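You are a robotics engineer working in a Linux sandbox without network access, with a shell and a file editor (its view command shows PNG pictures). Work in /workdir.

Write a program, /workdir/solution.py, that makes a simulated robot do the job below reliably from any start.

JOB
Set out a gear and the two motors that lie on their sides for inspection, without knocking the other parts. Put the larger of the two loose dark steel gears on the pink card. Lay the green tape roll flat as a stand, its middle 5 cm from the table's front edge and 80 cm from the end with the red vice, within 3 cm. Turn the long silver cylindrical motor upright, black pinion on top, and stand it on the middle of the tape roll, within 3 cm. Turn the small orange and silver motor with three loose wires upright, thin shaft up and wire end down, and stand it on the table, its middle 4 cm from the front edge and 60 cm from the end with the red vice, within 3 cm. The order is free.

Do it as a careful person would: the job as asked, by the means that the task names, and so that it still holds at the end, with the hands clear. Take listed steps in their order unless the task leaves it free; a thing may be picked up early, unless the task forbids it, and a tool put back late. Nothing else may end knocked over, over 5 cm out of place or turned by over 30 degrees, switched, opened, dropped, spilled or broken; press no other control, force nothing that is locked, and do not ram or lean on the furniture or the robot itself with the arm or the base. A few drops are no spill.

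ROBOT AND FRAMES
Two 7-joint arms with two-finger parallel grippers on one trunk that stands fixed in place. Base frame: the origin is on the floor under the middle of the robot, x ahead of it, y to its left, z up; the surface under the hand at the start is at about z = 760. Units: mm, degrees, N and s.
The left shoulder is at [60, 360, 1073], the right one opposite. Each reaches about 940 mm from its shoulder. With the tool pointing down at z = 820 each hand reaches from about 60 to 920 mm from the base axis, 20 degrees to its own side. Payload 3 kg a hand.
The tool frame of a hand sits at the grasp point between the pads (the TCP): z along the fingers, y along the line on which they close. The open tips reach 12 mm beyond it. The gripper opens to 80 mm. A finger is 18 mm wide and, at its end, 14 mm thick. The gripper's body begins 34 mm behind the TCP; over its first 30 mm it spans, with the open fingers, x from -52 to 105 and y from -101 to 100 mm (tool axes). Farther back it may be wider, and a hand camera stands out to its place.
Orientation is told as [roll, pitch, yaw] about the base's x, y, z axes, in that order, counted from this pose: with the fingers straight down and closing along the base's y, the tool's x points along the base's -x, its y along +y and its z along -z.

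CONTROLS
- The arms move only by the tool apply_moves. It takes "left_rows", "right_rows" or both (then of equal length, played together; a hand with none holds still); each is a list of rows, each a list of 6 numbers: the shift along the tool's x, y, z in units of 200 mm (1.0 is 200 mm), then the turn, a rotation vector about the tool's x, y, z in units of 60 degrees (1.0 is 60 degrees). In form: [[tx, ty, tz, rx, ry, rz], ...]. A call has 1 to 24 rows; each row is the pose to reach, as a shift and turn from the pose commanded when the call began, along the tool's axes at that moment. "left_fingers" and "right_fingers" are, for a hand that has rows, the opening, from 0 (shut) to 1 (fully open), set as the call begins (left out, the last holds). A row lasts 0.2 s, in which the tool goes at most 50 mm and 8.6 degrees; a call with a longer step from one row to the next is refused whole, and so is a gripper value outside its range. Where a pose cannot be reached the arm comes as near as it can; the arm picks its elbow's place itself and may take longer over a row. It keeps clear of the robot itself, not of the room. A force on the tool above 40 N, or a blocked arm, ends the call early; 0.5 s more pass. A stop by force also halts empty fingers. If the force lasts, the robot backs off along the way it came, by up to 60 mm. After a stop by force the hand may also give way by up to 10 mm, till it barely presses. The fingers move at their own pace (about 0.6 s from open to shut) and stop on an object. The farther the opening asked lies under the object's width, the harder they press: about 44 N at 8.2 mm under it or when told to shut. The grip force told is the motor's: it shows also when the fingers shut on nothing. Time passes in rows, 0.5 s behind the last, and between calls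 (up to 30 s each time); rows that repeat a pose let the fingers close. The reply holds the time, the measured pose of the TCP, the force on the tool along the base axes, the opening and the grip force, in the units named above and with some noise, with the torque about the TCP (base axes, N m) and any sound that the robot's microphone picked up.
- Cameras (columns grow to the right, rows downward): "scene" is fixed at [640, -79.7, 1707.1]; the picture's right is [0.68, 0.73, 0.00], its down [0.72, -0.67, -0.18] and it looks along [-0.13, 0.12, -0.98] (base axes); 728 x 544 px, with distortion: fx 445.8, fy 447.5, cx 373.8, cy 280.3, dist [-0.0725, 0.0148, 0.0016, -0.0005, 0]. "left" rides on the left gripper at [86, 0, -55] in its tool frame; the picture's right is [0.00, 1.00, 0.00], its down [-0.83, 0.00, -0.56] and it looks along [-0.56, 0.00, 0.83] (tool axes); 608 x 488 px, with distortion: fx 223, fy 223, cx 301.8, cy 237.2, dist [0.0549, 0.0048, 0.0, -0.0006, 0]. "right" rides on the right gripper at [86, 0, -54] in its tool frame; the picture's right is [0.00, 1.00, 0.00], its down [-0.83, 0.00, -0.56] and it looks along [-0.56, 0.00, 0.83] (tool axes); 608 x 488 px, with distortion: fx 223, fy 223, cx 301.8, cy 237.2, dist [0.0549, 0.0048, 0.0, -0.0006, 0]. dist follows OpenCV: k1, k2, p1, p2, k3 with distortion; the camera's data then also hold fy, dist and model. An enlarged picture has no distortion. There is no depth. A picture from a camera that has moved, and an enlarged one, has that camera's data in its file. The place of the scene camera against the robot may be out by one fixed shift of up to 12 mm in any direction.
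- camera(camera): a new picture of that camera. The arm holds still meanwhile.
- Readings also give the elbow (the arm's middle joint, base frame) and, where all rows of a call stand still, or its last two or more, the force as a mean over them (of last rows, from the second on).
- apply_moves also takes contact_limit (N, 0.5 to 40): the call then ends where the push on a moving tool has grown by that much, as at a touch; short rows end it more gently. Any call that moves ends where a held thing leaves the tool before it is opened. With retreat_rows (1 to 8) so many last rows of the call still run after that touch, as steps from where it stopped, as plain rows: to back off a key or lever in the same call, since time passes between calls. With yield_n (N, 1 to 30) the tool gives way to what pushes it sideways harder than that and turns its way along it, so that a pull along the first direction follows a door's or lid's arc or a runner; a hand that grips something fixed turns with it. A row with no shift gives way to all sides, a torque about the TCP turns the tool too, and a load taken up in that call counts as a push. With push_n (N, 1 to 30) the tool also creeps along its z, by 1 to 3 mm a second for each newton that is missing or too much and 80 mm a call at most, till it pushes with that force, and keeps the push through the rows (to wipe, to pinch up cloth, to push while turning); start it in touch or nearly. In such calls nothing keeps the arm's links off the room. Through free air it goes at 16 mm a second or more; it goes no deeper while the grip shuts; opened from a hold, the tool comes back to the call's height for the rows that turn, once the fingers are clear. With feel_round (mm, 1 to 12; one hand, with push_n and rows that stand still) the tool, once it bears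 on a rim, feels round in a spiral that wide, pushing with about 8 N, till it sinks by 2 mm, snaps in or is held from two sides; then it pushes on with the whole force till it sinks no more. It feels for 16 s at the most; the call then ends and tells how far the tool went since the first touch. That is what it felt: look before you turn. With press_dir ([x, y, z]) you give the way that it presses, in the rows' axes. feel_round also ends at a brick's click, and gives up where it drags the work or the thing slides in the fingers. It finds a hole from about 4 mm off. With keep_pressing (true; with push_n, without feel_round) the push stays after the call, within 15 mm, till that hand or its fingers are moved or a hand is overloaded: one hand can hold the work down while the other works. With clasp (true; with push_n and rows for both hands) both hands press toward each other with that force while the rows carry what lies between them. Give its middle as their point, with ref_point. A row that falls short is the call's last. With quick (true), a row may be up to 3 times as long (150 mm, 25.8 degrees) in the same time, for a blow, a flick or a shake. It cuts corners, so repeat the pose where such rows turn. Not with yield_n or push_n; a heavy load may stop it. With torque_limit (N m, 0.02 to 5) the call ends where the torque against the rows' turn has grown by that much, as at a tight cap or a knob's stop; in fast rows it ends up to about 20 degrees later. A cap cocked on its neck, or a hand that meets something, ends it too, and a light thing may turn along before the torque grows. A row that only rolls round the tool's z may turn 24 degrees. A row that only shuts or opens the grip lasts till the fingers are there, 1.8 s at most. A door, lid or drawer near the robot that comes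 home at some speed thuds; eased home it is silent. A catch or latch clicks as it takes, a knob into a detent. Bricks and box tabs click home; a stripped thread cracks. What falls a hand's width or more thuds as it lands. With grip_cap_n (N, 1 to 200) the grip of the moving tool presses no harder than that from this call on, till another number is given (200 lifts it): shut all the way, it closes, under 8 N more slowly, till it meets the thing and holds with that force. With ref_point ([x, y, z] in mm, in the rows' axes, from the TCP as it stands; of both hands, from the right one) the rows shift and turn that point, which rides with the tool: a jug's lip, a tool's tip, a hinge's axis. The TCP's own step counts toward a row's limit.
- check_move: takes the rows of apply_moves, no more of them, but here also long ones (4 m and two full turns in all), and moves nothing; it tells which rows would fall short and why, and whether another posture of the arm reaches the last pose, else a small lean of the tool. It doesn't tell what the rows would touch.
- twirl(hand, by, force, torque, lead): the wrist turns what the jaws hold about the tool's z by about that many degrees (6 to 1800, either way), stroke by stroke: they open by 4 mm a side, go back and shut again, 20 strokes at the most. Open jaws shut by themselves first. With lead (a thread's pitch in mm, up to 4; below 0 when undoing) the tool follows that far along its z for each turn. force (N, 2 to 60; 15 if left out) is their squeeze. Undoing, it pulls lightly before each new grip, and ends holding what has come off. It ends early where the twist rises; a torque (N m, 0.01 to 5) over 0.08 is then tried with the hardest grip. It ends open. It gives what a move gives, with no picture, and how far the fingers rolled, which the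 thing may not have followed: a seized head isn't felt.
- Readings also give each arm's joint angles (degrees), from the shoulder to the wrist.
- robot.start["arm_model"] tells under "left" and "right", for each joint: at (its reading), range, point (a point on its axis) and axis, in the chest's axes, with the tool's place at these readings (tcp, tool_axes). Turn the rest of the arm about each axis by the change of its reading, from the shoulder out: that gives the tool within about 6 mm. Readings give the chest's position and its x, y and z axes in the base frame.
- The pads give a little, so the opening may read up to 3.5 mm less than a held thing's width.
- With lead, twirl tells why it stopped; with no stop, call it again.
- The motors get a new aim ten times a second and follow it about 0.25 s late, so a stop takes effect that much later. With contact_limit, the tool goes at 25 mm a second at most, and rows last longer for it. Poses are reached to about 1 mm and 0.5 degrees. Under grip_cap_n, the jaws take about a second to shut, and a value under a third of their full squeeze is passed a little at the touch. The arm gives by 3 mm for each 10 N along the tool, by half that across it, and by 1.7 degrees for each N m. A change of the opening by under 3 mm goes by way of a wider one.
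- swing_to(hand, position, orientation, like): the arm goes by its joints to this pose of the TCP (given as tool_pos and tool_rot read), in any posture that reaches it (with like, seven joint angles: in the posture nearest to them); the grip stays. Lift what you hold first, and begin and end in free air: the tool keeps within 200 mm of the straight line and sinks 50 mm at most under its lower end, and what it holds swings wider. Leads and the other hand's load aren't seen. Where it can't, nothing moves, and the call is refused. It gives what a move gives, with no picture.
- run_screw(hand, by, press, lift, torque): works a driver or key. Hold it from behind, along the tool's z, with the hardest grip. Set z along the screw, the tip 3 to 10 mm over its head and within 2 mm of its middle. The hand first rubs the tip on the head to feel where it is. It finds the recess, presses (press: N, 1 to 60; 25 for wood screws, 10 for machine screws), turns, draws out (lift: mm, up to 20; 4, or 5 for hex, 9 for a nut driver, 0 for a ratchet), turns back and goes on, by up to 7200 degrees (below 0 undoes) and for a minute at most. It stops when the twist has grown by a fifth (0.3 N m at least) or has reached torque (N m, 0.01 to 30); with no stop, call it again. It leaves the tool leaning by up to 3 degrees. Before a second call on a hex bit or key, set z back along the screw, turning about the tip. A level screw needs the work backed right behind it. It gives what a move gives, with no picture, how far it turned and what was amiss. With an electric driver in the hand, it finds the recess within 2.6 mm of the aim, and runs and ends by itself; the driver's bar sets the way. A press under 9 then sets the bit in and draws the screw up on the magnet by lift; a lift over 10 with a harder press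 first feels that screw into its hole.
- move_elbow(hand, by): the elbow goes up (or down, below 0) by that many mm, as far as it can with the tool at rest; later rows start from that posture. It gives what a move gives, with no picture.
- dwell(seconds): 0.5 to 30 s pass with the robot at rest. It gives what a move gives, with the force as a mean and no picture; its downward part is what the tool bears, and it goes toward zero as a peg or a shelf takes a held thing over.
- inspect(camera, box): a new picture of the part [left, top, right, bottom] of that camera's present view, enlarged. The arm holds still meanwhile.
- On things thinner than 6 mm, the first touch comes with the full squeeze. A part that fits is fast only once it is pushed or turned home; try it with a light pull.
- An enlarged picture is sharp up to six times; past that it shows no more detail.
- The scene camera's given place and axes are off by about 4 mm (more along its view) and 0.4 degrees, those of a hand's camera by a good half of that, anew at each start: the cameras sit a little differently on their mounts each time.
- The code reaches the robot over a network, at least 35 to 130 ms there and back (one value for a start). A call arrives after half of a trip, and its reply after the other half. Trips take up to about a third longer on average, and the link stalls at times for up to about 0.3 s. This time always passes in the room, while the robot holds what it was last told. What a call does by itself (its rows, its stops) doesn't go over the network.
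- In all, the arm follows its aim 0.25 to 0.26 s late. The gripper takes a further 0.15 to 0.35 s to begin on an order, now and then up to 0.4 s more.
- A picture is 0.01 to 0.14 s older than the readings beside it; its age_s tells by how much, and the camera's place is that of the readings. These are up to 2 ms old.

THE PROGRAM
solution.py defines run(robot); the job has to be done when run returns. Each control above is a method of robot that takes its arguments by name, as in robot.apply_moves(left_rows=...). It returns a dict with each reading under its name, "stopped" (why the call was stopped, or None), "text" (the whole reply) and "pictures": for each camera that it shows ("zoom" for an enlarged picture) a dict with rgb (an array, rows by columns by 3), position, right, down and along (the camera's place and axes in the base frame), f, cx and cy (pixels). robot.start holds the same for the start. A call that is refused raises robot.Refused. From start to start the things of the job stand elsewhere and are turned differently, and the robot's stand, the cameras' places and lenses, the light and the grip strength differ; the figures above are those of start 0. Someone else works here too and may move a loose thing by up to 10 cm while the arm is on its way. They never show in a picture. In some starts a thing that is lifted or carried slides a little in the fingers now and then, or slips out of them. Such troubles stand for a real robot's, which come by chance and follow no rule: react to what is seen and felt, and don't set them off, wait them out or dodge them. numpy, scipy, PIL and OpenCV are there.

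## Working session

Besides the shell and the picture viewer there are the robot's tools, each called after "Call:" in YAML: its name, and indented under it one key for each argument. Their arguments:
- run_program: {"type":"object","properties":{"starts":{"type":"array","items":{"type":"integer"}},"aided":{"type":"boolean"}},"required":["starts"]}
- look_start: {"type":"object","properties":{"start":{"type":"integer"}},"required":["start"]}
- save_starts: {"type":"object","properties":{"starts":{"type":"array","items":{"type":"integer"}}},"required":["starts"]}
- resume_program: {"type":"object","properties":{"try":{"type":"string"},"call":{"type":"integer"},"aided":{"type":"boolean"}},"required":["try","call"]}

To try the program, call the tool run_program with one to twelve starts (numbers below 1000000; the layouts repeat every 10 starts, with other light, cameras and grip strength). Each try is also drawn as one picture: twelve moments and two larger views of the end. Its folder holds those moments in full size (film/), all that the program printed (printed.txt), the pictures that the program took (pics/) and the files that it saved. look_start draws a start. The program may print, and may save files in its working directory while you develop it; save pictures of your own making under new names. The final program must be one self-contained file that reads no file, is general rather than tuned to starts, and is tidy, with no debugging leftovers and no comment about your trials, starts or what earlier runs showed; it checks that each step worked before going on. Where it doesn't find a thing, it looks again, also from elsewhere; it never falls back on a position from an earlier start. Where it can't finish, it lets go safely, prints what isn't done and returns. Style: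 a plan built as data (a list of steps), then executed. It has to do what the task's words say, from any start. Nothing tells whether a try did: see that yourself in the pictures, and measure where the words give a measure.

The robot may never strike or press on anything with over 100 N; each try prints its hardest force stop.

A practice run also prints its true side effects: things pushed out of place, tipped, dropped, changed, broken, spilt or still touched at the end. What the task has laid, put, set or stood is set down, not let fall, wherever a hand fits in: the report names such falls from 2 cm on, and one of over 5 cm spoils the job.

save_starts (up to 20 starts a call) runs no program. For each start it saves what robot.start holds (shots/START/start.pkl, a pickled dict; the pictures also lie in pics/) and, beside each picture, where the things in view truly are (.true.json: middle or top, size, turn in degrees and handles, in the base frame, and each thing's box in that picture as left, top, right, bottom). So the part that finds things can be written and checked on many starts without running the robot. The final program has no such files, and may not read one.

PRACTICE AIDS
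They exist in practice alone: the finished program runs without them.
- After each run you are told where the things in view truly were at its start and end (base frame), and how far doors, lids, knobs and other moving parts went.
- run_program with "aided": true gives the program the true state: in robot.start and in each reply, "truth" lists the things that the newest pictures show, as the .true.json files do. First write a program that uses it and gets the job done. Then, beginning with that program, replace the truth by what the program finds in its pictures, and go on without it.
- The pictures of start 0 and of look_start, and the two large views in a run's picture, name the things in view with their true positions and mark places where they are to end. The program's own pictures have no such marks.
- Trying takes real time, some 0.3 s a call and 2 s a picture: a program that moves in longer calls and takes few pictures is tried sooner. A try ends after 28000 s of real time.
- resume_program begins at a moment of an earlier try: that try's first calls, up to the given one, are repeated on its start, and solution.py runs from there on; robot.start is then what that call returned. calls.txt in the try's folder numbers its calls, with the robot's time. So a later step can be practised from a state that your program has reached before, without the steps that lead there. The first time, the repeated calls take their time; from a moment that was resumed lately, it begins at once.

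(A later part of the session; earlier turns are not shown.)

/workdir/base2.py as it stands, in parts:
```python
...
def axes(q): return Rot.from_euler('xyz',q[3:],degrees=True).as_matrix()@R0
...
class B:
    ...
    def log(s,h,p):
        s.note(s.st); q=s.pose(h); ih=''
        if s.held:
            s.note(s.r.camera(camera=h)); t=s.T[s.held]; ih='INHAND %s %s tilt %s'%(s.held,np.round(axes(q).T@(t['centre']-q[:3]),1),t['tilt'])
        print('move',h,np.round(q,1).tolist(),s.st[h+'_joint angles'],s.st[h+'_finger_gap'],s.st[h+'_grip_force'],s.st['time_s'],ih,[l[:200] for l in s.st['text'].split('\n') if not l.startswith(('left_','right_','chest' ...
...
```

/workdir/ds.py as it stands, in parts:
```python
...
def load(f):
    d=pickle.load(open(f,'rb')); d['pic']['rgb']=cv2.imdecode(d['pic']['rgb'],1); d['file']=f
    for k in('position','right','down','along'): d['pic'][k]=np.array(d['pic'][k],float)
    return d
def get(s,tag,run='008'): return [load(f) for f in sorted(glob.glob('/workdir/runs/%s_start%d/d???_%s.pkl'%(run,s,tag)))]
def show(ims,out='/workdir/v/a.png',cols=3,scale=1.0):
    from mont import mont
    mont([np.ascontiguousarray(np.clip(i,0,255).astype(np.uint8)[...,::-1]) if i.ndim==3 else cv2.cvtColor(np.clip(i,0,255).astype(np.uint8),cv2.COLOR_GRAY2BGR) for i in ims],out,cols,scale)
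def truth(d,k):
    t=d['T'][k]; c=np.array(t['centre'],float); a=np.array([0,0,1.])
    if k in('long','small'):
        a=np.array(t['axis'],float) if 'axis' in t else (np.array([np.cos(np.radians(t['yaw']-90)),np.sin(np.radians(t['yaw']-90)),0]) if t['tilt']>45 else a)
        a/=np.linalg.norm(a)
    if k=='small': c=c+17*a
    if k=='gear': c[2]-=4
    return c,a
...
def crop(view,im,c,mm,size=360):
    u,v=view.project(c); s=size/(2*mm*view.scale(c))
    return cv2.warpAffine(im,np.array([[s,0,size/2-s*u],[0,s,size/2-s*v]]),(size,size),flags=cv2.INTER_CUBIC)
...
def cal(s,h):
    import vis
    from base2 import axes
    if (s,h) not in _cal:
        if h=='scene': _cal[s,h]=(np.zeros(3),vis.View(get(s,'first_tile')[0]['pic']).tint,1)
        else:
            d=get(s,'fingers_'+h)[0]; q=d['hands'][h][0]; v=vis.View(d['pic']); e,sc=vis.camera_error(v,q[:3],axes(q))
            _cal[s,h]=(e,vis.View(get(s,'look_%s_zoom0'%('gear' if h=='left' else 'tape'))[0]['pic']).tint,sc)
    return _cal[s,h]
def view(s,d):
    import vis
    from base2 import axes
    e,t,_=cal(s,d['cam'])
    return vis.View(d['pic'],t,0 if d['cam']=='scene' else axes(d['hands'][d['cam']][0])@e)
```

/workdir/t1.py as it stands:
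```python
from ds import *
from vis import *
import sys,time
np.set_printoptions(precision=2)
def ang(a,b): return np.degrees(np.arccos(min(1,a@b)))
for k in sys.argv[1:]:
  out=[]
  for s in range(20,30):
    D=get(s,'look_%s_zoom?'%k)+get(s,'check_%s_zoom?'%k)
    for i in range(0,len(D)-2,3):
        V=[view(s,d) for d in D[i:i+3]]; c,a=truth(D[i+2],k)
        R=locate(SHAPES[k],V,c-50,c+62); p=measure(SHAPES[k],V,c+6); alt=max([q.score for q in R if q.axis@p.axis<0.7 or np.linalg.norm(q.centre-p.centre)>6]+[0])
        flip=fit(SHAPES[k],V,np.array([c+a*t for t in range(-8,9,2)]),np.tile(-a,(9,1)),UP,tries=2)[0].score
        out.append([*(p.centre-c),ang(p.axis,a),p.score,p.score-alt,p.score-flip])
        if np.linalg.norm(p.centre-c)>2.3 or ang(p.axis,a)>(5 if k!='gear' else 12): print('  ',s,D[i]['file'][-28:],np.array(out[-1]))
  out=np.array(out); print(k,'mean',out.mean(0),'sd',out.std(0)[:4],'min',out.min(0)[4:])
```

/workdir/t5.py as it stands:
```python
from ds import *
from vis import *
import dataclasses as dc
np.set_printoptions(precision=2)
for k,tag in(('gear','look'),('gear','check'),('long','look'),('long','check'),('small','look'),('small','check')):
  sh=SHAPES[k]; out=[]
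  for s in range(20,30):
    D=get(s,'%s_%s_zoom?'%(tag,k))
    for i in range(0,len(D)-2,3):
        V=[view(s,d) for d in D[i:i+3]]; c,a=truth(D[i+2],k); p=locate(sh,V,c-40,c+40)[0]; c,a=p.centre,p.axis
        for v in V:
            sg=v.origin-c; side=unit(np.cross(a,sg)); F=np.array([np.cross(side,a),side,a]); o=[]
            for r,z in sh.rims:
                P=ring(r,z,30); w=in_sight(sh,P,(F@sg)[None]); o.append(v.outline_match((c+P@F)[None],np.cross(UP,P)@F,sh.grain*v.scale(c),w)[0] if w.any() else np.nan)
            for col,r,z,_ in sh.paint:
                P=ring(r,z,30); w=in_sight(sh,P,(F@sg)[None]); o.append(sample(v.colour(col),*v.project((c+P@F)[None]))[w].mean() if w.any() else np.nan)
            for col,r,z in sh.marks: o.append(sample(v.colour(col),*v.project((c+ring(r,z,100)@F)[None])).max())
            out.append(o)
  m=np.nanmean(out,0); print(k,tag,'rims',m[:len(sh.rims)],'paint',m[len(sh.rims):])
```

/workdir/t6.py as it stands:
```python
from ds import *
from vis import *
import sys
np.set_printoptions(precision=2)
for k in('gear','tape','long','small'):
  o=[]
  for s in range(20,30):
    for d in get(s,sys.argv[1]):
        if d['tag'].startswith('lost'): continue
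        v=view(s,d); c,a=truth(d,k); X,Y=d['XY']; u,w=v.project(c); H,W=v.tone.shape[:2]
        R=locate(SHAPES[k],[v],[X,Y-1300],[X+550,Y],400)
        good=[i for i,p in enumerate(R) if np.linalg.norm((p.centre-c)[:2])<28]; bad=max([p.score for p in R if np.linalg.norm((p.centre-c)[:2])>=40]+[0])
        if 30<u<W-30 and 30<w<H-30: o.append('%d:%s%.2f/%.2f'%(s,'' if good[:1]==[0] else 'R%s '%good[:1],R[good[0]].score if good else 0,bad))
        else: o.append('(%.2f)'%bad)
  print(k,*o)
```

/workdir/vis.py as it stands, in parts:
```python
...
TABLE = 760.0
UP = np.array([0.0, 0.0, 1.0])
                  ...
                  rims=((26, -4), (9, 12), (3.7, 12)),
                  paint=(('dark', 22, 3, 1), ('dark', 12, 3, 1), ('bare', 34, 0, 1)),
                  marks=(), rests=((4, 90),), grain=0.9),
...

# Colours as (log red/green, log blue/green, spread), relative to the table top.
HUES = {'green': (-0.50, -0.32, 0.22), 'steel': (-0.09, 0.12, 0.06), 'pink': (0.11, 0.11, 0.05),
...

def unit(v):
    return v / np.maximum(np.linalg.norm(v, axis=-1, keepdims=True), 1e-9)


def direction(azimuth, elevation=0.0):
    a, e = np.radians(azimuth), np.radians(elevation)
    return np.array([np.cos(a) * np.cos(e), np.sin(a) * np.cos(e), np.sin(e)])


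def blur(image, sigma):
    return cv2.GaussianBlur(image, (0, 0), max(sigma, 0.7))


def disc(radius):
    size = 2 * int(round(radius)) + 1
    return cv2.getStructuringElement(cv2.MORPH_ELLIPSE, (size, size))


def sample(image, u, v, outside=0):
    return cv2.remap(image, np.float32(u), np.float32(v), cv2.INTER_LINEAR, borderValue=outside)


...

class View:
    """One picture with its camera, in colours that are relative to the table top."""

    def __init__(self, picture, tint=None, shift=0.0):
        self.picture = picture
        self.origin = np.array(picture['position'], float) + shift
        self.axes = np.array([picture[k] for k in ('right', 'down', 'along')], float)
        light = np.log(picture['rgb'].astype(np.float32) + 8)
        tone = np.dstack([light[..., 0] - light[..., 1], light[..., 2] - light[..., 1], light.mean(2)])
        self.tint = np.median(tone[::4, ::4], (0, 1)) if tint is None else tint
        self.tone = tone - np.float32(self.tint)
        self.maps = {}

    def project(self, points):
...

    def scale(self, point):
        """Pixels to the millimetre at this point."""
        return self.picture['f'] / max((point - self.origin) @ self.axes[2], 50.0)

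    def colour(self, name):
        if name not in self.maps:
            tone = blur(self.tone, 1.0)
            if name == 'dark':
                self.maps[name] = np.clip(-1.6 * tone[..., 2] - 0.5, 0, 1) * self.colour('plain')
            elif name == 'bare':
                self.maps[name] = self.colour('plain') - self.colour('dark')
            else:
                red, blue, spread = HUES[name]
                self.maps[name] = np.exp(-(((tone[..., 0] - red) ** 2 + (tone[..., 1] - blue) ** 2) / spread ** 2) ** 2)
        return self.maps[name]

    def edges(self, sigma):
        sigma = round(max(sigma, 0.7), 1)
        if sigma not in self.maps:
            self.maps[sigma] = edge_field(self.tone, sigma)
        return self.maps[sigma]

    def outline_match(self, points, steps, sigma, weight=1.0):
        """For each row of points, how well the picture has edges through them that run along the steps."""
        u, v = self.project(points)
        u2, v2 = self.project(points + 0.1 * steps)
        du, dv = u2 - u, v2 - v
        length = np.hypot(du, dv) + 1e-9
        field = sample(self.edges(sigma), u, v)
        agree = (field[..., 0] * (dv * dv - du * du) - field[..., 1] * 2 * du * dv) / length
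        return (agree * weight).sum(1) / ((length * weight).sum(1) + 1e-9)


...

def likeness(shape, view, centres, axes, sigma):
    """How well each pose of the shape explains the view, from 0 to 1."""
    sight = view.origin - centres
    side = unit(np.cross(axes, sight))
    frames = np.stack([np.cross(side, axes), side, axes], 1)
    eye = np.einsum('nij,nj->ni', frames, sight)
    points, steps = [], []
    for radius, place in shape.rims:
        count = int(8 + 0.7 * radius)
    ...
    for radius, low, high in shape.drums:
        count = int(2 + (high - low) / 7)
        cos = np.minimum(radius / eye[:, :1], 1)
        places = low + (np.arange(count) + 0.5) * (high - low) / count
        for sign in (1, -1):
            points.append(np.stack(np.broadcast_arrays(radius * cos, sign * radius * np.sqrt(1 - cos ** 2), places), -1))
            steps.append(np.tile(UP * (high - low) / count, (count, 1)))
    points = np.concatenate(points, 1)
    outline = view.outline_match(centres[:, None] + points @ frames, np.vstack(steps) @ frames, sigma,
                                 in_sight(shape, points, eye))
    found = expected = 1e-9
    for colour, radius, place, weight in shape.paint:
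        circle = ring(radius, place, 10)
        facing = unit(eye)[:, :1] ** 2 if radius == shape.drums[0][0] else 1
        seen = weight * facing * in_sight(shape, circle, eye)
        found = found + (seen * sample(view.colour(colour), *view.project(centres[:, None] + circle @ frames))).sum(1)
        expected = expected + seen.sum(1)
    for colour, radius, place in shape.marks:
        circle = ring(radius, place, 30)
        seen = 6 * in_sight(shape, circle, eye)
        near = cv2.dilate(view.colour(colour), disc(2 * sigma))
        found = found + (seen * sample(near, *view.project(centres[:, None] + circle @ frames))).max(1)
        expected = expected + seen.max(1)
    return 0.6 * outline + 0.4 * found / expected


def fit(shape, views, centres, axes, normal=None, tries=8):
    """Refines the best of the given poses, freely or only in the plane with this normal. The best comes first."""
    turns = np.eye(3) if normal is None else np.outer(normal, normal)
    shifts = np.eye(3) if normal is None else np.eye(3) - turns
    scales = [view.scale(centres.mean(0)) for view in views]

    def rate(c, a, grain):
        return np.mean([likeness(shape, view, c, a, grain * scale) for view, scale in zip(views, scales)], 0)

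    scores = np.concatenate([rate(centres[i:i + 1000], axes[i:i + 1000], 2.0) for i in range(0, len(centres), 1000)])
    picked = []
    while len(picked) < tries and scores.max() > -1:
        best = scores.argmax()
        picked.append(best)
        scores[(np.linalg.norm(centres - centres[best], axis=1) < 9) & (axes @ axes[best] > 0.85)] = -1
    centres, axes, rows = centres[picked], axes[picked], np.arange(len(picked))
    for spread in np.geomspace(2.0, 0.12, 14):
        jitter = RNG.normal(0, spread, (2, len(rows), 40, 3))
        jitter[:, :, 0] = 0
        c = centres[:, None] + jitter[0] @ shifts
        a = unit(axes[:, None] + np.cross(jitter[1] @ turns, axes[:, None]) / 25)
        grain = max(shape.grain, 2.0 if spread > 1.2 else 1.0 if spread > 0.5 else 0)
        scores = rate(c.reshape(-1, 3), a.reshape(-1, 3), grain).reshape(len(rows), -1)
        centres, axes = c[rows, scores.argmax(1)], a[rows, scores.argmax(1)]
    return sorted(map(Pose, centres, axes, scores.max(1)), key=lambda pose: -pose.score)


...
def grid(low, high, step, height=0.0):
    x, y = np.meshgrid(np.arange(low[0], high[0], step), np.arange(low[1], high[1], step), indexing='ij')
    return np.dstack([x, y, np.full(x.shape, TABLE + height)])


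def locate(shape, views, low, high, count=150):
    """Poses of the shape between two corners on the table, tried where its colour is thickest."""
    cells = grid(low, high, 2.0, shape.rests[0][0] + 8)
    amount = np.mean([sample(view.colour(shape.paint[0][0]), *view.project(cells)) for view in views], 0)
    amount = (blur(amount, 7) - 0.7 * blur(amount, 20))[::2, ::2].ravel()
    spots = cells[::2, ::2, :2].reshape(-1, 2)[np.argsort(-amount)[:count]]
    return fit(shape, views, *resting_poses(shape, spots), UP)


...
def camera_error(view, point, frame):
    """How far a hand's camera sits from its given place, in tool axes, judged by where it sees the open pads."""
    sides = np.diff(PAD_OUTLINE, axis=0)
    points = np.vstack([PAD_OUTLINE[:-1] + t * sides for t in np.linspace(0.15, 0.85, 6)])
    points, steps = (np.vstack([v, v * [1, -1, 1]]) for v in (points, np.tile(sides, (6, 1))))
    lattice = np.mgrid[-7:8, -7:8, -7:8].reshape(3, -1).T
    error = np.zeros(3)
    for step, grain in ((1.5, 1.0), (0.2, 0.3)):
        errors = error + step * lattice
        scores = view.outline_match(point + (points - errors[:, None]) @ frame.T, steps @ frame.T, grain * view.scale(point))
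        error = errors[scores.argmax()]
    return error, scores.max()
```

```bash
cd /workdir; python3 - <<'E'
s=open('vis.py').read()
a=s.index("# Colours as"); b=s.index("def unit")
s=s[:a]+'''# Colours as log(red / green) + i log(blue / green), relative to the table top.
HUES = {'green': -0.50 - 0.32j, 'steel': -0.09 + 0.12j, 'pink': 0.11 + 0.11j,
        'orange': 0.42 - 0.37j, 'red': 0.80 + 0.15j, 'brass': 0.16 - 0.55j}


'''+s[b:]
a=s.index("    def colour(self"); b=s.index("    def edges(self")
s=s[:a]+'''    def colour(self, name):
        """How much each pixel has one of the HUES, or is 'plain': without a hue, either 'dark' or 'bare'."""
        if name not in self.maps:
            tone = blur(self.tone, 1.0)
            hue = tone[..., 0] + 1j * tone[..., 1] + 1e-6
            if name in HUES:
                off = np.log(hue / HUES[name])
                amount = np.exp(-(off.real / 0.8) ** 4 - (off.imag / 0.4) ** 4)
            else:
                dark = np.clip(-2 * tone[..., 2] - 0.5, 0, 1)
                amount = np.exp(-(abs(hue) / 0.25) ** 4) * {'plain': 1, 'dark': dark, 'bare': 1 - dark}[name]
            self.maps[name] = np.float32(amount)
        return self.maps[name]

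'''+s[b:]
s=s.replace("return 0.6 * outline + 0.4 * found / expected","return (0.3 + 0.7 * outline) * np.tanh(2.5 * (found / expected) ** 1.5)")
s=s.replace("def locate(shape, views, low, high, count=150):","def locate(shape, views, low, high, count=150):")
s=s.replace("    spots = cells[::2, ::2, :2].reshape(-1, 2)[np.argsort(-amount)[:count]]","    count *= 25 if len(shape.rests) == 1 else 1\n    spots = cells[::2, ::2, :2].reshape(-1, 2)[np.argsort(-amount)[:count]]")
open('vis.py','w').write(s)
E
(python3 t1.py long gear small tape >/tmp/a &  python3 t6.py '*_tile' >/tmp/b; wait; cat /tmp/a; grep -v ^tape /tmp/b); python3 t5.py 2>/dev/null
```

```text
   29 t29/d040_look_long_zoom0.pkl [ 1.06  1.74 -1.89  2.51  0.59  0.29  0.31]
long mean [ 0.14  0.03 -0.26  0.76  0.56  0.26  0.32] sd [0.73 0.73 0.78 0.72] min [0.52 0.21 0.22]
gear mean [-0.01  0.32  0.    0.    0.57  0.26  0.1 ] sd [0.39 0.67 0.   0.  ] min [0.5  0.19 0.03]
   29 29/d050_look_small_zoom0.pkl [1.48 2.64 0.01 1.72 0.49 0.16 0.21]
small mean [0.25 0.7  0.04 1.35 0.53 0.18 0.18] sd [0.7  0.91 0.19 0.84] min [0.48 0.11 0.12]
tape mean [-0.17 -0.09  0.5   0.    0.75  0.75 -0.01] sd [0.58 0.53 0.   0.  ] min [ 0.7   0.7  -0.07]
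gear 20:0.54/0.45 (0.33) 20:R[1] 0.41/0.46 20:0.42/0.29 21:0.52/0.24 (0.40) 21:0.44/0.27 21:0.43/0.41 22:0.50/0.45 22:0.52/0.30 22:0.48/0.45 22:0.48/0.30 22:0.47/0.46 22:0.49/0.29 23:R[] 0.00/0.43 23:R[7] 0.31/0.38 23:0.52/0.43 (0.37) 24:0.49/0.43 (0.38) 24:0.47/0.42 (0.38) 24:0.47/0.42 (0.38) 25:0.55/0.34 25:0.54/0.37 25:0.46/0.31 25:0.46/0.37 25:0.46/0.38 25:0.46/0.37 26:0.42/0.29 26:0.45/0.37 26:0.51/0.26 26:0.50/0.37 26:0.51/0.33 26:0.50/0.36 27:0.54/0.34 27:0.55/0.39 27:0.45/0.35 27:0.46/0.39 28:0.61/0.27 (0.42) 28:R[6] 0.24/0.27 28:R[7] 0.24/0.42 28:R[6] 0.24/0.33 28:R[7] 0.24/0.42 29:0.48/0.46 29:0.47/0.26 29:R[1] 0.41/0.45 29:0.34/0.28 29:R[2] 0.41/0.46 29:0.35/0.31
long (0.32) 20:0.50/0.43 (0.32) 20:0.45/0.42 21:0.49/0.39 21:0.49/0.42 (0.39) 21:0.41/0.41 (0.37) 22:0.46/0.45 (0.37) 22:0.52/0.44 22:0.46/0.39 22:0.45/0.44 23:0.48/0.44 23:0.50/0.42 (0.43) 23:0.50/0.42 24:0.47/0.44 24:0.48/0.44 (0.44) 24:R[] 0.00/0.44 (0.44) 24:R[] 0.00/0.44 25:0.50/0.36 25:0.50/0.41 (0.35) 25:0.45/0.41 25:0.43/0.36 25:R[] 0.00/0.41 26:0.45/0.39 26:0.47/0.41 (0.40) 26:0.45/0.41 26:0.43/0.39 26:R[2] 0.40/0.41 27:0.48/0.38 27:0.49/0.42 (0.38) 27:0.46/0.42 28:0.45/0.34 28:0.46/0.42 (0.35) 28:R[1] 0.40/0.42 28:0.55/0.34 28:R[] 0.00/0.42 29:R[6] 0.29/0.34 29:0.50/0.43 (0.34) 29:0.46/0.44 (0.31) 29:0.51/0.44
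small 20:0.59/0.43 20:0.57/0.43 20:0.55/0.43 20:0.52/0.43 21:0.53/0.43 21:0.54/0.44 21:0.47/0.43 21:0.49/0.42 (0.35) 22:0.58/0.35 22:0.57/0.35 22:0.57/0.35 22:0.58/0.35 22:0.57/0.35 23:0.54/0.35 23:0.54/0.29 23:0.52/0.35 23:0.54/0.28 24:0.49/0.37 24:0.51/0.27 24:0.45/0.36 24:0.47/0.27 24:R[2] 0.29/0.36 24:0.38/0.27 25:0.53/0.43 25:0.55/0.42 25:0.53/0.43 25:0.53/0.42 25:0.44/0.43 25:0.44/0.41 26:0.53/0.43 26:0.53/0.43 26:0.51/0.43 26:0.52/0.42 26:0.47/0.43 26:0.46/0.42 27:0.56/0.41 27:0.56/0.42 27:0.55/0.42 27:0.55/0.41 28:0.54/0.38 28:0.53/0.37 28:0.49/0.37 28:0.50/0.38 28:0.44/0.37 28:0.47/0.37 29:0.56/0.40 29:0.56/0.41 29:0.60/0.39 29:0.60/0.41 29:0.46/0.39 29:0.44/0.40
gear look rims [0.48 0.52 0.76] paint [0.6  0.69 0.88]
gear check rims [0.48 0.49 0.72] paint [0.63 0.71 0.72]
long look rims [0.23 0.6  0.18 0.42 0.21] paint [0.74 0.69 0.7   nan 0.83 0.92]
long check rims [0.66 0.51 0.27 0.16  nan] paint [0.   0.02 0.87 0.98 0.88 0.  ]
small look rims [0.23 0.61 0.51 0.5  0.5  0.29 0.04] paint [0.43 0.63 0.83 0.99 0.99 1.  ]
small check rims [0.37 0.37 0.21 0.13 0.81 0.16 0.4 ] paint [0.01 0.83 0.91 0.97 0.97 1.  ]
```

```bash
cd /workdir; python3 t6.py 'survey*' | cut -c1-1100; python3 -c "
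from ds import *
ims=[]
for s,t in((23,'first_tile'),(28,'staged_tile'),(29,'staged_tile'),(20,'staged_tile'),(26,'first_tile')):
    d=get(s,t)[0]; v=view(s,d); ims.append(crop(v,d['pic']['rgb'],truth(d,'gear')[0],70,240))
for s in (24,25,26,28,29):
    d=get(s,'final_tile')[1]; v=view(s,d); ims.append(crop(v,d['pic']['rgb'],truth(d,'long')[0],70,240))
show(ims,cols=5)"
```

```text
gear 20:0.63/0.49 20:0.61/0.48 20:0.50/0.46 (0.43) (0.47) (0.44) 21:R[] 0.00/0.46 21:R[] 0.00/0.48 21:R[] 0.00/0.46 (0.43) (0.45) (0.45) 22:R[] 0.00/0.49 (0.49) (0.47) (0.44) (0.47) (0.41) 23:0.65/0.47 23:0.61/0.46 (0.44) 23:0.53/0.43 (0.45) 23:0.49/0.43 24:0.58/0.47 24:0.53/0.50 24:R[5] 0.40/0.47 (0.42) (0.44) (0.45) 25:0.54/0.48 (0.48) (0.47) (0.43) (0.50) (0.42) 26:0.60/0.47 26:0.56/0.47 (0.46) 26:0.62/0.43 (0.47) 26:0.58/0.43 27:0.57/0.48 (0.47) (0.46) 27:0.64/0.43 (0.44) (0.43) 28:0.60/0.47 28:0.57/0.48 28:R[1] 0.44/0.45 (0.44) (0.46) (0.43) 29:0.64/0.48 29:0.62/0.44 (0.46) 29:0.62/0.42 29:0.61/0.47 29:R[7] 0.36/0.44
tape 20:0.77/0.16 20:0.77/0.00 (0.11) 20:0.75/0.00 20:0.77/0.00 20:0.79/0.00 (0.00) (0.00) (0.00) 21:0.81/0.00 21:0.83/0.00 21:0.82/0.00 (0.00) (0.00) (0.00) 22:0.82/0.00 22:0.84/0.08 22:0.82/0.00 (0.00) (0.00) (0.00) 23:0.75/0.00 23:0.79/0.00 23:0.77/0.08 (0.00) (0.00) (0.00) 24:0.78/0.00 24:0.81/0.09 24:0.79/0.00 (0.00) (0.00) (0.00) 25:0.82/0.09 (0.09) (0.11) (0.00) (0.00) (0.00) 26:0.77/0.09 26:0.75/0.12 26:0.78/0.00 (0.00) (0.00) (0.00) 27:0.82/0.00 27:0.80/0.09 27:0.80/0.00 (0.00) (0.00) (0.00) 28:0.79/0.00 28:0.84/0.00 28:0.80/0.00 (0.04) (0.06) (0.00) 29:0.79/0.00 29:0.79/0.00 29:0.81/0.00
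long 20:R[] 0.00/0.38 20:0.46/0.43 (0.40) 20:R[] 0.00/0.43 20:R[] 0.00/0.43 20:R[5] 0.35/0.37 21:0.44/0.39 21:0.48/0.40 (0.40) 21:R[] 0.00/0.43 21:R[] 0.00/0.43 21:R[4] 0.36/0.38 22:0.43/0.40 22:0.44/0.42 (0.41) 22:R[] 0.00/0.43 22:R[2] 0.43/0.45 22:R[] 0.00/0.38 23:R[] 0.00/0.40 23:0.46/0.41 (0.41) 23:R[] 0.00/0.42 23:R[] 0.00/0.44 23:R[] 0.00/0.39 (0.38) 24:0.46/0.44 (0.40) 24:R[] 0.00/0.43 24:R[] 0.00/0.43 24:R[5] 0.36/0.38 25:R[] 0.00/0.40 25:0.45/0.41 (0.41) 25:R[] 0.00/0.42 25:R[] 0.00/0.44 25:R[] 0.00/0.39 (0.40) 26:0.45/0.42 (0.39) 26:R[] 0.00/0.43 26:R[] 0.00/0.45 26:R[1] 0.37/0.41 (0.40) 27:0.45/0.40 (0.40) 27:R[] 0.00/0.43 27:R[] 0.00/0.44 27:R[1] 0.37/0.40 28:R[] 0.00/0.40 28:0.48/0.40 (0.40) 28:R[] 0.00/0.41 28:R[] 0.00/0.43 28:R[] 0.00/0.40 29:R[] 0.00/0.41 29:0.47/0.43 (0.43) 29:R[] 0.00/0.43 29:R[] 0.00/0.44 29:R[6] 0.35/0.40
small 20:0.37/0.36 20:0.39/0.34 (0.36) 20:R[] 0.00/0.32 20:0.36/0.32 20:R[] 0.00/0.34 21:0.41/0.35 21:0.46/0.33 (0.35) 21:R[] 0.00/0.33 21:0.34/0.30 21:R[] 0.00/0.33 22:0.38/0.34 22:0.39/0.33 (0.35) 22:R[] 0.00/0.33 22:R[2] 0.33/0.36 22:R[] 0.00/0.33 23:0.39/0.35 23:0.44/0.33 23:0.50/0.36 23:R[] 0.00/0.31 23:0.35/0.00 23:R[] 0.00/0.34 24:0.40/0.35 24:0.43/0.33 (0.35) 24:R[] 0.00/0.33 24:0.32/0.30 24:R[] 0.00/0.38 25:0.38/0.35 25:0.39/0.33 (0.36) 25:R[] 0.00/0.33 25:0.34/0.33 25:R[] 0.00/0.34 26:0.39/0.37 26:0.42/0.33 (0.35) 26:R[] 0.00/0.33 26:0.34/0.32 26:R[] 0.00/0.34 27:0.41/0.35 27:0.42/0.32 (0.35) 27:R[] 0.00/0.34 27:0.31/0.25 27:R[] 0.00/0.34 28:0.40/0.35 28:0.43/0.33 (0.36) 28:R[] 0.00/0.33 28:0.33/0.24 28:R[] 0.00/0.36 29:0.43/0.30 29:0.45/0.33 29:0.51/0.36 29:R[] 0.00/0.34 29:0.35/0.32 29:R[] 0.00/0.35
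```

View /workdir/v/a.png

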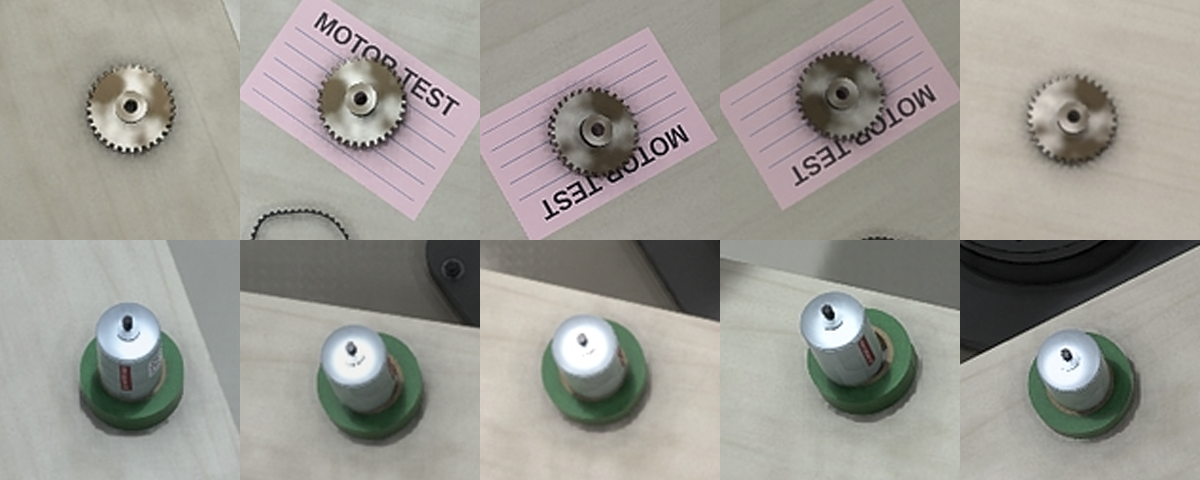

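```bash
cd /workdir; python3 - <<'E'
s=open('vis.py').read()
a=s.index("    def scale(self"); b=s.index("    def outline_match")
s=s[:a]+'''    def read(self, image, points, outside=0):
        u, v = self.project(points)
        return cv2.remap(image, np.float32(u), np.float32(v), cv2.INTER_LINEAR, borderValue=outside)

    def colour(self, name):
        """How much each pixel has one of the HUES, or is 'plain' (no hue), 'dark', 'rough' or 'bare'."""
        if name not in self.maps:
            tone = blur(self.tone, 0.25 * self.scale)
            hue, light = tone[..., 0] + 1j * tone[..., 1] + 1e-6, tone[..., 2]
            if name in HUES:
                off = np.log(hue / HUES[name])
                self.maps[name] = np.float32(np.exp(-(off.real / 0.8) ** 4 - (off.imag / 0.4) ** 4))
            else:
                plain = np.exp(-(abs(hue) / 0.25) ** 4)
                dark = np.clip(-2 * light - 0.8, 0, 1)
                rough = np.clip(3 * cv2.morphologyEx(light, cv2.MORPH_GRADIENT, disc(2 * self.scale)) - 0.6, 0, 1)
                self.maps.update(plain=plain, dark=plain * dark, rough=rough, bare=plain * (1 - dark) * (1 - rough))
        return self.maps[name]

    def edges(self, grain):
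        """Edges of that fineness as (cos, sin) of twice their normal's angle, about 1 long on any clear edge."""
        if grain not in self.maps:
            sigma = max(grain * self.scale, 0.7)
            smooth = blur(self.tone * np.float32([4, 4, 1]), sigma)
            gx, gy = (cv2.Sobel(smooth, -1, i, 1 - i, scale=sigma / 8) for i in (1, 0))
            xx, yy, xy = (gx * gx).sum(2), (gy * gy).sum(2), (gx * gy).sum(2)
            peak = cv2.dilate(xx + yy, disc(1.5 * sigma)) + 0.08 ** 2
            self.maps[grain] = np.dstack([(xx - yy) / peak, 2 * xy / peak])
        return self.maps[grain]

'''+s[b:]
a=s.index("def sample("); b=s.index("class View"); s=s[:a]+s[b:]
s=s.replace("def __init__(self, picture, tint=None, shift=0.0):","def __init__(self, picture, focus, tint=None, shift=0.0):")
s=s.replace("        light = np.log(picture","        self.scale = picture['f'] / max((focus - self.origin) @ self.axes[2], 50.0)\n        light = np.log(picture")
s=s.replace("points, steps, sigma, weight=1.0","points, steps, grain, weight=1.0").replace("sample(self.edges(sigma), u, v)","self.read(self.edges(grain), points)")
s=s.replace("centres, axes, sigma):","centres, axes, grain):").replace("@ frames, sigma,","@ frames, grain,").replace("disc(2 * sigma)","disc(2 * grain * view.scale)")
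s=s.replace("sample(view.colour(colour), *view.project(centres[:, None] + circle @ frames))","view.read(view.colour(colour), centres[:, None] + circle @ frames)")
s=s.replace("sample(near, *view.project(centres[:, None] + circle @ frames))","view.read(near, centres[:, None] + circle @ frames)")
s=s.replace("    scales = [view.scale(centres.mean(0)) for view in views]\n","").replace("grain * scale) for view, scale in zip(views, scales)]","grain) for view in views]")
s=s.replace("sample(view.colour(shape.paint[0][0]), *view.project(cells))","view.read(view.colour(shape.paint[0][0]), cells)").replace("grain * view.scale(point))","grain)")
s=s.replace("size = 2 * int(round(radius)) + 1","size = 2 * max(1, int(round(radius))) + 1")
s=s.replace("('dark', 22, 3, 1), ('dark', 12, 3, 1), ('bare', 34, 0, 1)","('rough', 24, 3, 1), ('dark', 1.5, 12, 0.5), ('bare', 35, 0, 2)")
s+='''

def find_card(views, low, high):
    """The pink card's corners, or None."""
    cells = grid(low, high, 2.0)
    pink = np.uint8(np.max([view.read(view.colour('pink'), cells) for view in views], 0) > 0.5)
    pink = cv2.morphologyEx(cv2.morphologyEx(pink, cv2.MORPH_CLOSE, disc(2)), cv2.MORPH_OPEN, disc(2))
    patches = cv2.findContours(cv2.morphologyEx(pink, cv2.MORPH_CLOSE, disc(16)), cv2.RETR_EXTERNAL, cv2.CHAIN_APPROX_SIMPLE)[0]
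    patch = max(patches, key=cv2.contourArea, default=None)
    if patch is None or cv2.contourArea(patch) < 1000:
        return None
    return cv2.boxPoints(cv2.minAreaRect(patch))[:, ::-1] * 2.0 + low[:2]


@dataclass
class Table:
    corner: np.ndarray    # where the front edge meets the end with the vice
    inward: np.ndarray
    along: np.ndarray

    def spot(self, from_front, from_end):
        return self.corner + from_front * self.inward + from_end * self.along

    def depth(self, points):
        return (points - self.corner) @ self.inward


def best_line(views, starts, runs):
    """Of the lines on the table top from each start along its run, the one on which the views agree to see an edge."""
    points = starts[:, None] + np.linspace(0, 1, 60)[:, None] * runs[:, None]
    scores = np.mean([view.outline_match(points, unit(runs)[:, None], 2.5) for view in views], 0)
    return scores.argmax(), scores


def find_table(views):
    """The table's front edge and its end with the red vice, from wide views of the hands. None if not seen."""
    cells = grid((200, -1100), (1000, 1100), 5.0, 20)
    red = blur(np.sum([view.read(view.colour('red'), cells) for view in views], 0), 6)
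    if red.max() < 1:
        return None
    vice = cells.reshape(-1, 3)[red.argmax()]
    lines = [(x * direction(0) + TABLE * UP, direction(90 + turn)) for x in np.arange(280, 700, 1.5)
             for turn in np.arange(-10, 10.1, 0.25)]
    middles, ways = np.array(lines).transpose(1, 0, 2)
    best, front = best_line(views, middles - 450 * ways, 900 * ways)
    inward, along = np.cross(ways[best], UP), -np.sign(vice[1]) * ways[best]
    corners = middles[best] + ((vice - middles[best]) @ along - np.arange(0, 250.0))[:, None] * along
    nearest = sorted(views, key=lambda view: np.linalg.norm(view.origin - vice))[:3]
    best, end = best_line(nearest, corners + 130 * inward, np.tile(250 * inward, (len(corners), 1)))
    global DBG; DBG = front, end, middles, vice, red.max()
    return Table(corners[best], inward, along)


def clutter(views, cells):
    """Cells of the table that no view shows bare, leaving out what is as thin as a wire."""
    bare = np.max([view.read(view.colour('bare'), cells) for view in views], 0)
    return cv2.morphologyEx(cv2.morphologyEx(np.uint8(bare < 0.3), cv2.MORPH_CLOSE, disc(1)), cv2.MORPH_OPEN, disc(3))
'''
open('vis.py','w').write(s)
s=open('ds.py').read()
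s=s.replace("view.scale(c)","view.picture['f']/((c-view.origin)@view.axes[2])")
s=s.replace("vis.View(get(s,'first_tile')[0]['pic'])","vis.View(get(s,'first_tile')[0]['pic'],0)").replace("v=vis.View(d['pic']);","v=vis.View(d['pic'],q[:3]);").replace("[0]['pic']).tint,sc","[0]['pic'],0).tint,sc")
s=s.replace("def view(s,d):","def view(s,d,focus=None):").replace("    return vis.View(d['pic'],t,","    p=d['pic']\n    if focus is None:\n        H,W=p['rgb'].shape[:2]; r=p['along']+p['right']*(W/2-p['cx'])/p['f']+p['down']*(H/2-p['cy'])/p['f']; focus=p['position']+r*(775-p['position'][2])/r[2]\n    return vis.View(d['pic'],focus,t,")
open('ds.py','w').write(s)
E
sed -i "s/^for k in('gear','tape','long','small'):/for k in sys.argv[2:]:/; s/\[X,Y-1300\],\[X+550,Y\]/[X,-520],[X+430,520]/" t6.py
cat > t7.py <<'E'
from ds import *
import vis
from vis import *
ims=[]
for s in range(20,30):
    D=get(s,'survey*')+get(s,'end?'); V=[view(s,d) for d in D]; t=find_table(V); X,Y=D[0]['XY']; f,e,m,vice,r=vis.DBG
    T=get(s,'staged_tile'); S=[view(s,d) for d in T]; c=find_card(S,np.array([X,-520]),[X+430,520]); tc=np.array(T[0]['T']['card']['centre'])
    G=get(s,'check_gear_zoom?'); c2=find_card([view(s,d) for d in G],tc-120,tc+120)
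    print(s,t.corner[:2]-[X,Y],'ang %.2f'%np.degrees(t.inward[1]),'front %.2f alt %.2f'%(f.max(),f[abs(m[:,0]-X)>15].max()),'end %.2f alt %.2f'%(e.max(),e[abs(np.arange(len(e))-e.argmax())>10].max()),vice[:2]-[X,Y],'%.1f'%r,'card',c.mean(0)-tc[:2],c2.mean(0)-tc[:2],np.linalg.norm(np.diff(c2[:3],axis=0),axis=1))
    if s in(20,23,24,28):
        cells=grid((X-20,-560),(X+480,640),2.5); im=np.max([v.read(v.picture['rgb'],cells) for v in S],0); b=clutter(S,cells); im[b>0]=im[b>0]*[1,.4,.4]+[0,0,0]; ims.append(im)
        im=np.max([v.read(v.picture['rgb'],cells) for v in S],0); b=clutter(V,cells); im[b>0]=im[b>0]*[1,.4,.4]; ims.append(im)
show(ims,cols=2,scale=1.6)
E
(python3 t1.py gear long >/tmp/a & python3 t6.py '*_tile' gear >/tmp/b; wait; cat /tmp/a /tmp/b); python3 t7.py
```

```text
gear mean [0.02 0.32 0.   0.   0.62 0.31 0.16] sd [0.4 0.7 0.  0. ] min [0.52 0.19 0.11]
   29 t29/d040_look_long_zoom0.pkl [ 0.94  1.8  -2.01  1.9   0.58  0.28  0.32]
long mean [ 0.17  0.04 -0.28  0.67  0.56  0.27  0.33] sd [0.77 0.74 0.82 0.63] min [0.52 0.2  0.24]
gear 20:0.62/0.39 (0.39) 20:0.55/0.39 20:0.55/0.39 21:0.60/0.38 (0.40) 21:0.58/0.41 21:0.59/0.41 22:0.60/0.36 22:0.61/0.40 22:0.59/0.39 22:0.60/0.42 22:0.59/0.45 22:0.60/0.44 23:0.58/0.42 23:0.59/0.40 23:0.60/0.40 (0.38) 24:0.59/0.35 (0.45) 24:0.61/0.41 (0.42) 24:0.61/0.41 (0.43) 25:0.65/0.33 25:0.63/0.40 25:0.59/0.40 25:0.60/0.41 25:0.59/0.43 25:0.59/0.43 26:0.54/0.40 26:0.56/0.41 26:0.57/0.38 26:0.56/0.40 26:0.58/0.42 26:0.56/0.40 27:0.65/0.35 27:0.65/0.39 27:0.57/0.40 27:0.57/0.40 28:0.62/0.36 (0.42) 28:0.58/0.42 28:0.59/0.43 28:0.59/0.45 28:0.59/0.45 29:0.60/0.37 29:0.59/0.37 29:0.58/0.39 29:0.54/0.39 29:0.57/0.41 29:0.54/0.41
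20 [0.5 0. ] ang -0.00 front 0.05 alt 0.03 end 0.66 alt 0.06 [  70. -110.] 3.8 card [-12.   7.] [1. 0.] [128.  74.]
21 [-1. -3.] ang -0.00 front 0.06 alt 0.02 end 0.66 alt 0.07 [  70. -115.] 3.8 card [1.  5.1] [-0.3 -1.6] [128.3  77.2]
22 [-4.  -1.3] ang 0.25 front 0.05 alt 0.02 end 0.64 alt 0.07 [  70. -110.] 3.8 card [  2.3 -10. ] [0.2 0.9] [128.3  77.1]
23 [2.5 0.3] ang -0.25 front 0.05 alt 0.02 end 0.64 alt 0.07 [  70. -110.] 3.8 card [-7.2 -4.7] [0.7 0.5] [ 77.4 127.8]
24 [346.  -1.] ang -4.00 front 0.09 alt 0.09 end 0.25 alt 0.23 [  70. -110.] 3.7 card [-5. -3.] [0. 1.] [126.  76.]
25 [ 320.1 -140.8] ang -9.95 front 0.08 alt 0.08 end 0.31 alt 0.25 [  70. -115.] 3.7 card [6.6 2.2] [ 0.5 -1.1] [ 76.7 128.2]
26 [345.6  11.2] ang -3.75 front 0.09 alt 0.09 end 0.26 alt 0.20 [  70. -115.] 3.7 card [ 2. -4.] [0. 1.] [126.  76.]
27 [351.1   3.1] ang -4.74 front 0.08 alt 0.08 end 0.26 alt 0.19 [  70. -110.] 3.7 card [ 6. -8.] [0. 1.] [126.  76.]
28 [-0.5  0. ] ang -0.00 front 0.07 alt 0.05 end 0.67 alt 0.07 [  70. -110.] 3.8 card [-10.3  -2.2] [0.2 0.4] [ 77.4 128.2]
29 [343.8  10.5] ang -3.50 front 0.10 alt 0.10 end 0.22 alt 0.19 [  70. -110.] 4.0 card [ 4. -7.] [ 0. -1.] [126.  76.]
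```

```bash
cd /workdir; cat > t8.py <<'E'
from ds import *
from vis import *
ims=[]
for s in (20,22,24,27):
  for t in('survey_left0','survey_right2'):
    d=get(s,t)[0]; v=view(s,d); X,Y=d['XY']; y=v.origin[1]; cells=grid((X-160,y-400),(X+160,y+400),2)
    T=v.read(v.tone,cells); ims+=[v.read(v.picture['rgb'],cells),128+(T[...,0]-T[...,1])*1200]
show(ims,cols=4)
E
python3 t8.py
```

```text
(no output)
```

View /workdir/v/a.png

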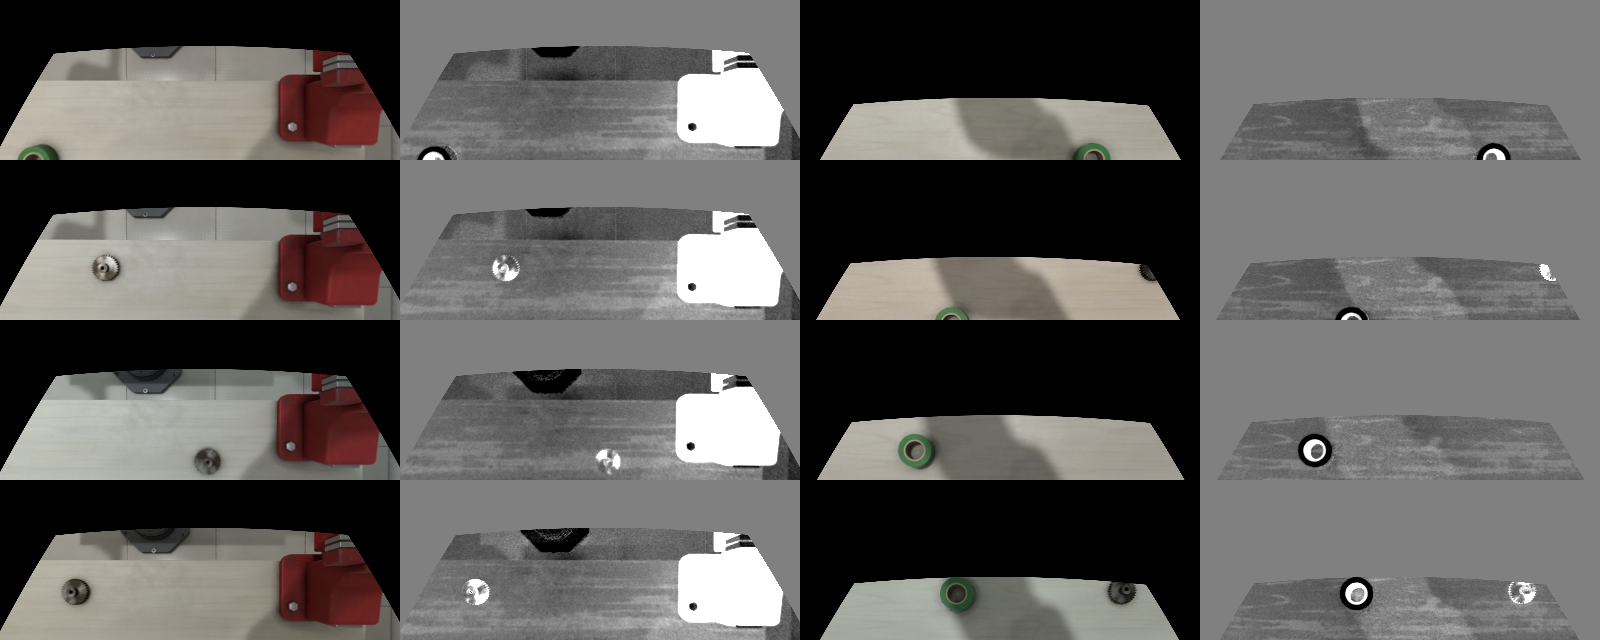

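```bash
cd /workdir; python3 - <<'E'
import json,glob,numpy as np
seen={}
for s in range(20):
    L=[]
    for f in glob.glob('shots/%d/pics/*.true.json'%s):
        j=json.load(open(f)); L+=j if isinstance(j,list) else j.get('things',[])
    t=[t for t in L if t['name']=='table front strip']
    if not t: continue
    X,Y=t[0]['top'][0]-130,t[0]['top'][1]+880
    for t in L:
        if 'centre' in t and t.get('foot_top_z',[0,0])[1]>822: seen.setdefault(t['name'],set()).add((int(t['centre'][0]-X),int(Y-t['centre'][1]),int(t['foot_top_z'][1]),tuple(map(int,t['size']))))
for k,v in seen.items(): print(k,sorted(v)[:2])
E
python3 - <<'E'
s=open('/workdir/vis.py').read()
a=s.index("    def outline_match"); b=s.index("@dataclass\nclass Pose")
s=s[:a]+'''    def edge_match(self, points, steps, grain, faint=0.08):
        """How well the picture has an edge through each point along its step, and how long that step looks."""
        du, dv = np.subtract(self.project(points + 0.1 * steps), self.project(points))
        square = du * du + dv * dv + 1e-12
        field = self.read(self.edges(grain, faint), points)
        return (field[..., 0] * (dv * dv - du * du) - field[..., 1] * 2 * du * dv) / square, np.sqrt(square)

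    def outline_match(self, points, steps, grain, seen=1.0):
        match, length = self.edge_match(points, steps, grain)
        return (match * length * seen).sum(1) / ((length * seen).sum(1) + 1e-9)


'''+s[b:]
s=s.replace("def edges(self, grain):","def edges(self, grain, faint):").replace("if grain not in self.maps","if (grain, faint) not in self.maps").replace("self.maps[grain]","self.maps[grain, faint]").replace("+ 0.08 ** 2","+ faint ** 2")
a=s.index("def best_line"); b=s.index("def clutter")
s=s[:a]+'''def best_line(views, starts, runs):
    """Of the lines on the table top from each start along its run, the one that the views agree is an edge."""
    points = starts[:, None] + np.linspace(0, 1, 50)[:, None] * runs[:, None]
    match = sum(view.edge_match(points, unit(runs)[:, None], 2.5, 0.025)[0] for view in views)
    seen = sum(view.read(np.ones_like(view.tone[..., 0]), points) for view in views)
    scores = (match / np.maximum(seen, 2)).mean(1)
    DBG.append((scores, starts))
    return scores.argmax() if scores.max() > 0.25 else None

DBG=[]
def find_table(views):
    """The table's front edge and its end with the red vice, from wide views of the hands. None if not seen."""
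    cells = grid((200, -1100), (1000, 1100), 5.0, 20)
    red = blur(sum(view.read(view.colour('red'), cells) for view in views), 6)
    vice = cells.reshape(-1, 3)[red.argmax()]
    lines = [((x, 0, TABLE), direction(90 + turn)) for x in np.arange(280, 650, 1.5) for turn in np.arange(-10, 10.1, 0.25)]
    middles, ways = np.array(lines).transpose(1, 0, 2)
    front = best_line(views, middles - 400 * ways, 800 * ways)
    if front is None or red.max() < 0.8:
        return None
    inward, along = np.cross(ways[front], UP), -np.sign(vice[1]) * ways[front]
    corners = middles[front] + ((vice - middles[front]) @ along - np.arange(250))[:, None] * along
    nearest = sorted(views, key=lambda view: np.linalg.norm(view.origin - vice))[:2]
    end = best_line(nearest, corners + 130 * inward, np.tile(200 * inward, (len(corners), 1)))
    return None if end is None else Table(corners[end], inward, along)


'''+s[b:]
open('/workdir/vis.py','w').write(s)
s=open('/workdir/t7.py').read()
s=s.replace("f,e,m,vice,r=vis.DBG","(f,m),(e,_)=vis.DBG[-2:]").replace(",vice[:2]-[X,Y],'%.1f'%r","")
open('/workdir/t7.py','w').write(s)
E
python3 t7.py | cut -c1-70
```

```text
rubber stamp [(320, 450, 828, (56, 26, 68))]
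20 [0.5 0. ] ang -0.00 front 0.42 alt 0.16 end 0.85 alt 0.17 card [-12
21 [-1. -3.] ang -0.00 front 0.42 alt 0.17 end 0.84 alt 0.18 card [1. 
22 [-4.  -1.3] ang 0.25 front 0.39 alt 0.17 end 0.85 alt 0.22 card [  
23 [2.5 0.3] ang -0.25 front 0.31 alt 0.17 end 0.82 alt 0.18 card [-7.
24 [ 0. -1.] ang -0.00 front 0.33 alt 0.23 end 0.87 alt 0.15 card [-5.
25 [ 0. -1.] ang -0.00 front 0.42 alt 0.22 end 0.83 alt 0.19 card [6.6
26 [ 0. -1.] ang -0.00 front 0.38 alt 0.22 end 0.85 alt 0.13 card [ 2.
27 [-1.5  0. ] ang -0.00 front 0.38 alt 0.21 end 0.86 alt 0.19 card [ 
28 [-0.5  0. ] ang -0.00 front 0.47 alt 0.18 end 0.85 alt 0.19 card [-
29 [ 0. -1.] ang -0.00 front 0.45 alt 0.20 end 0.84 alt 0.21 card [ 4.
```

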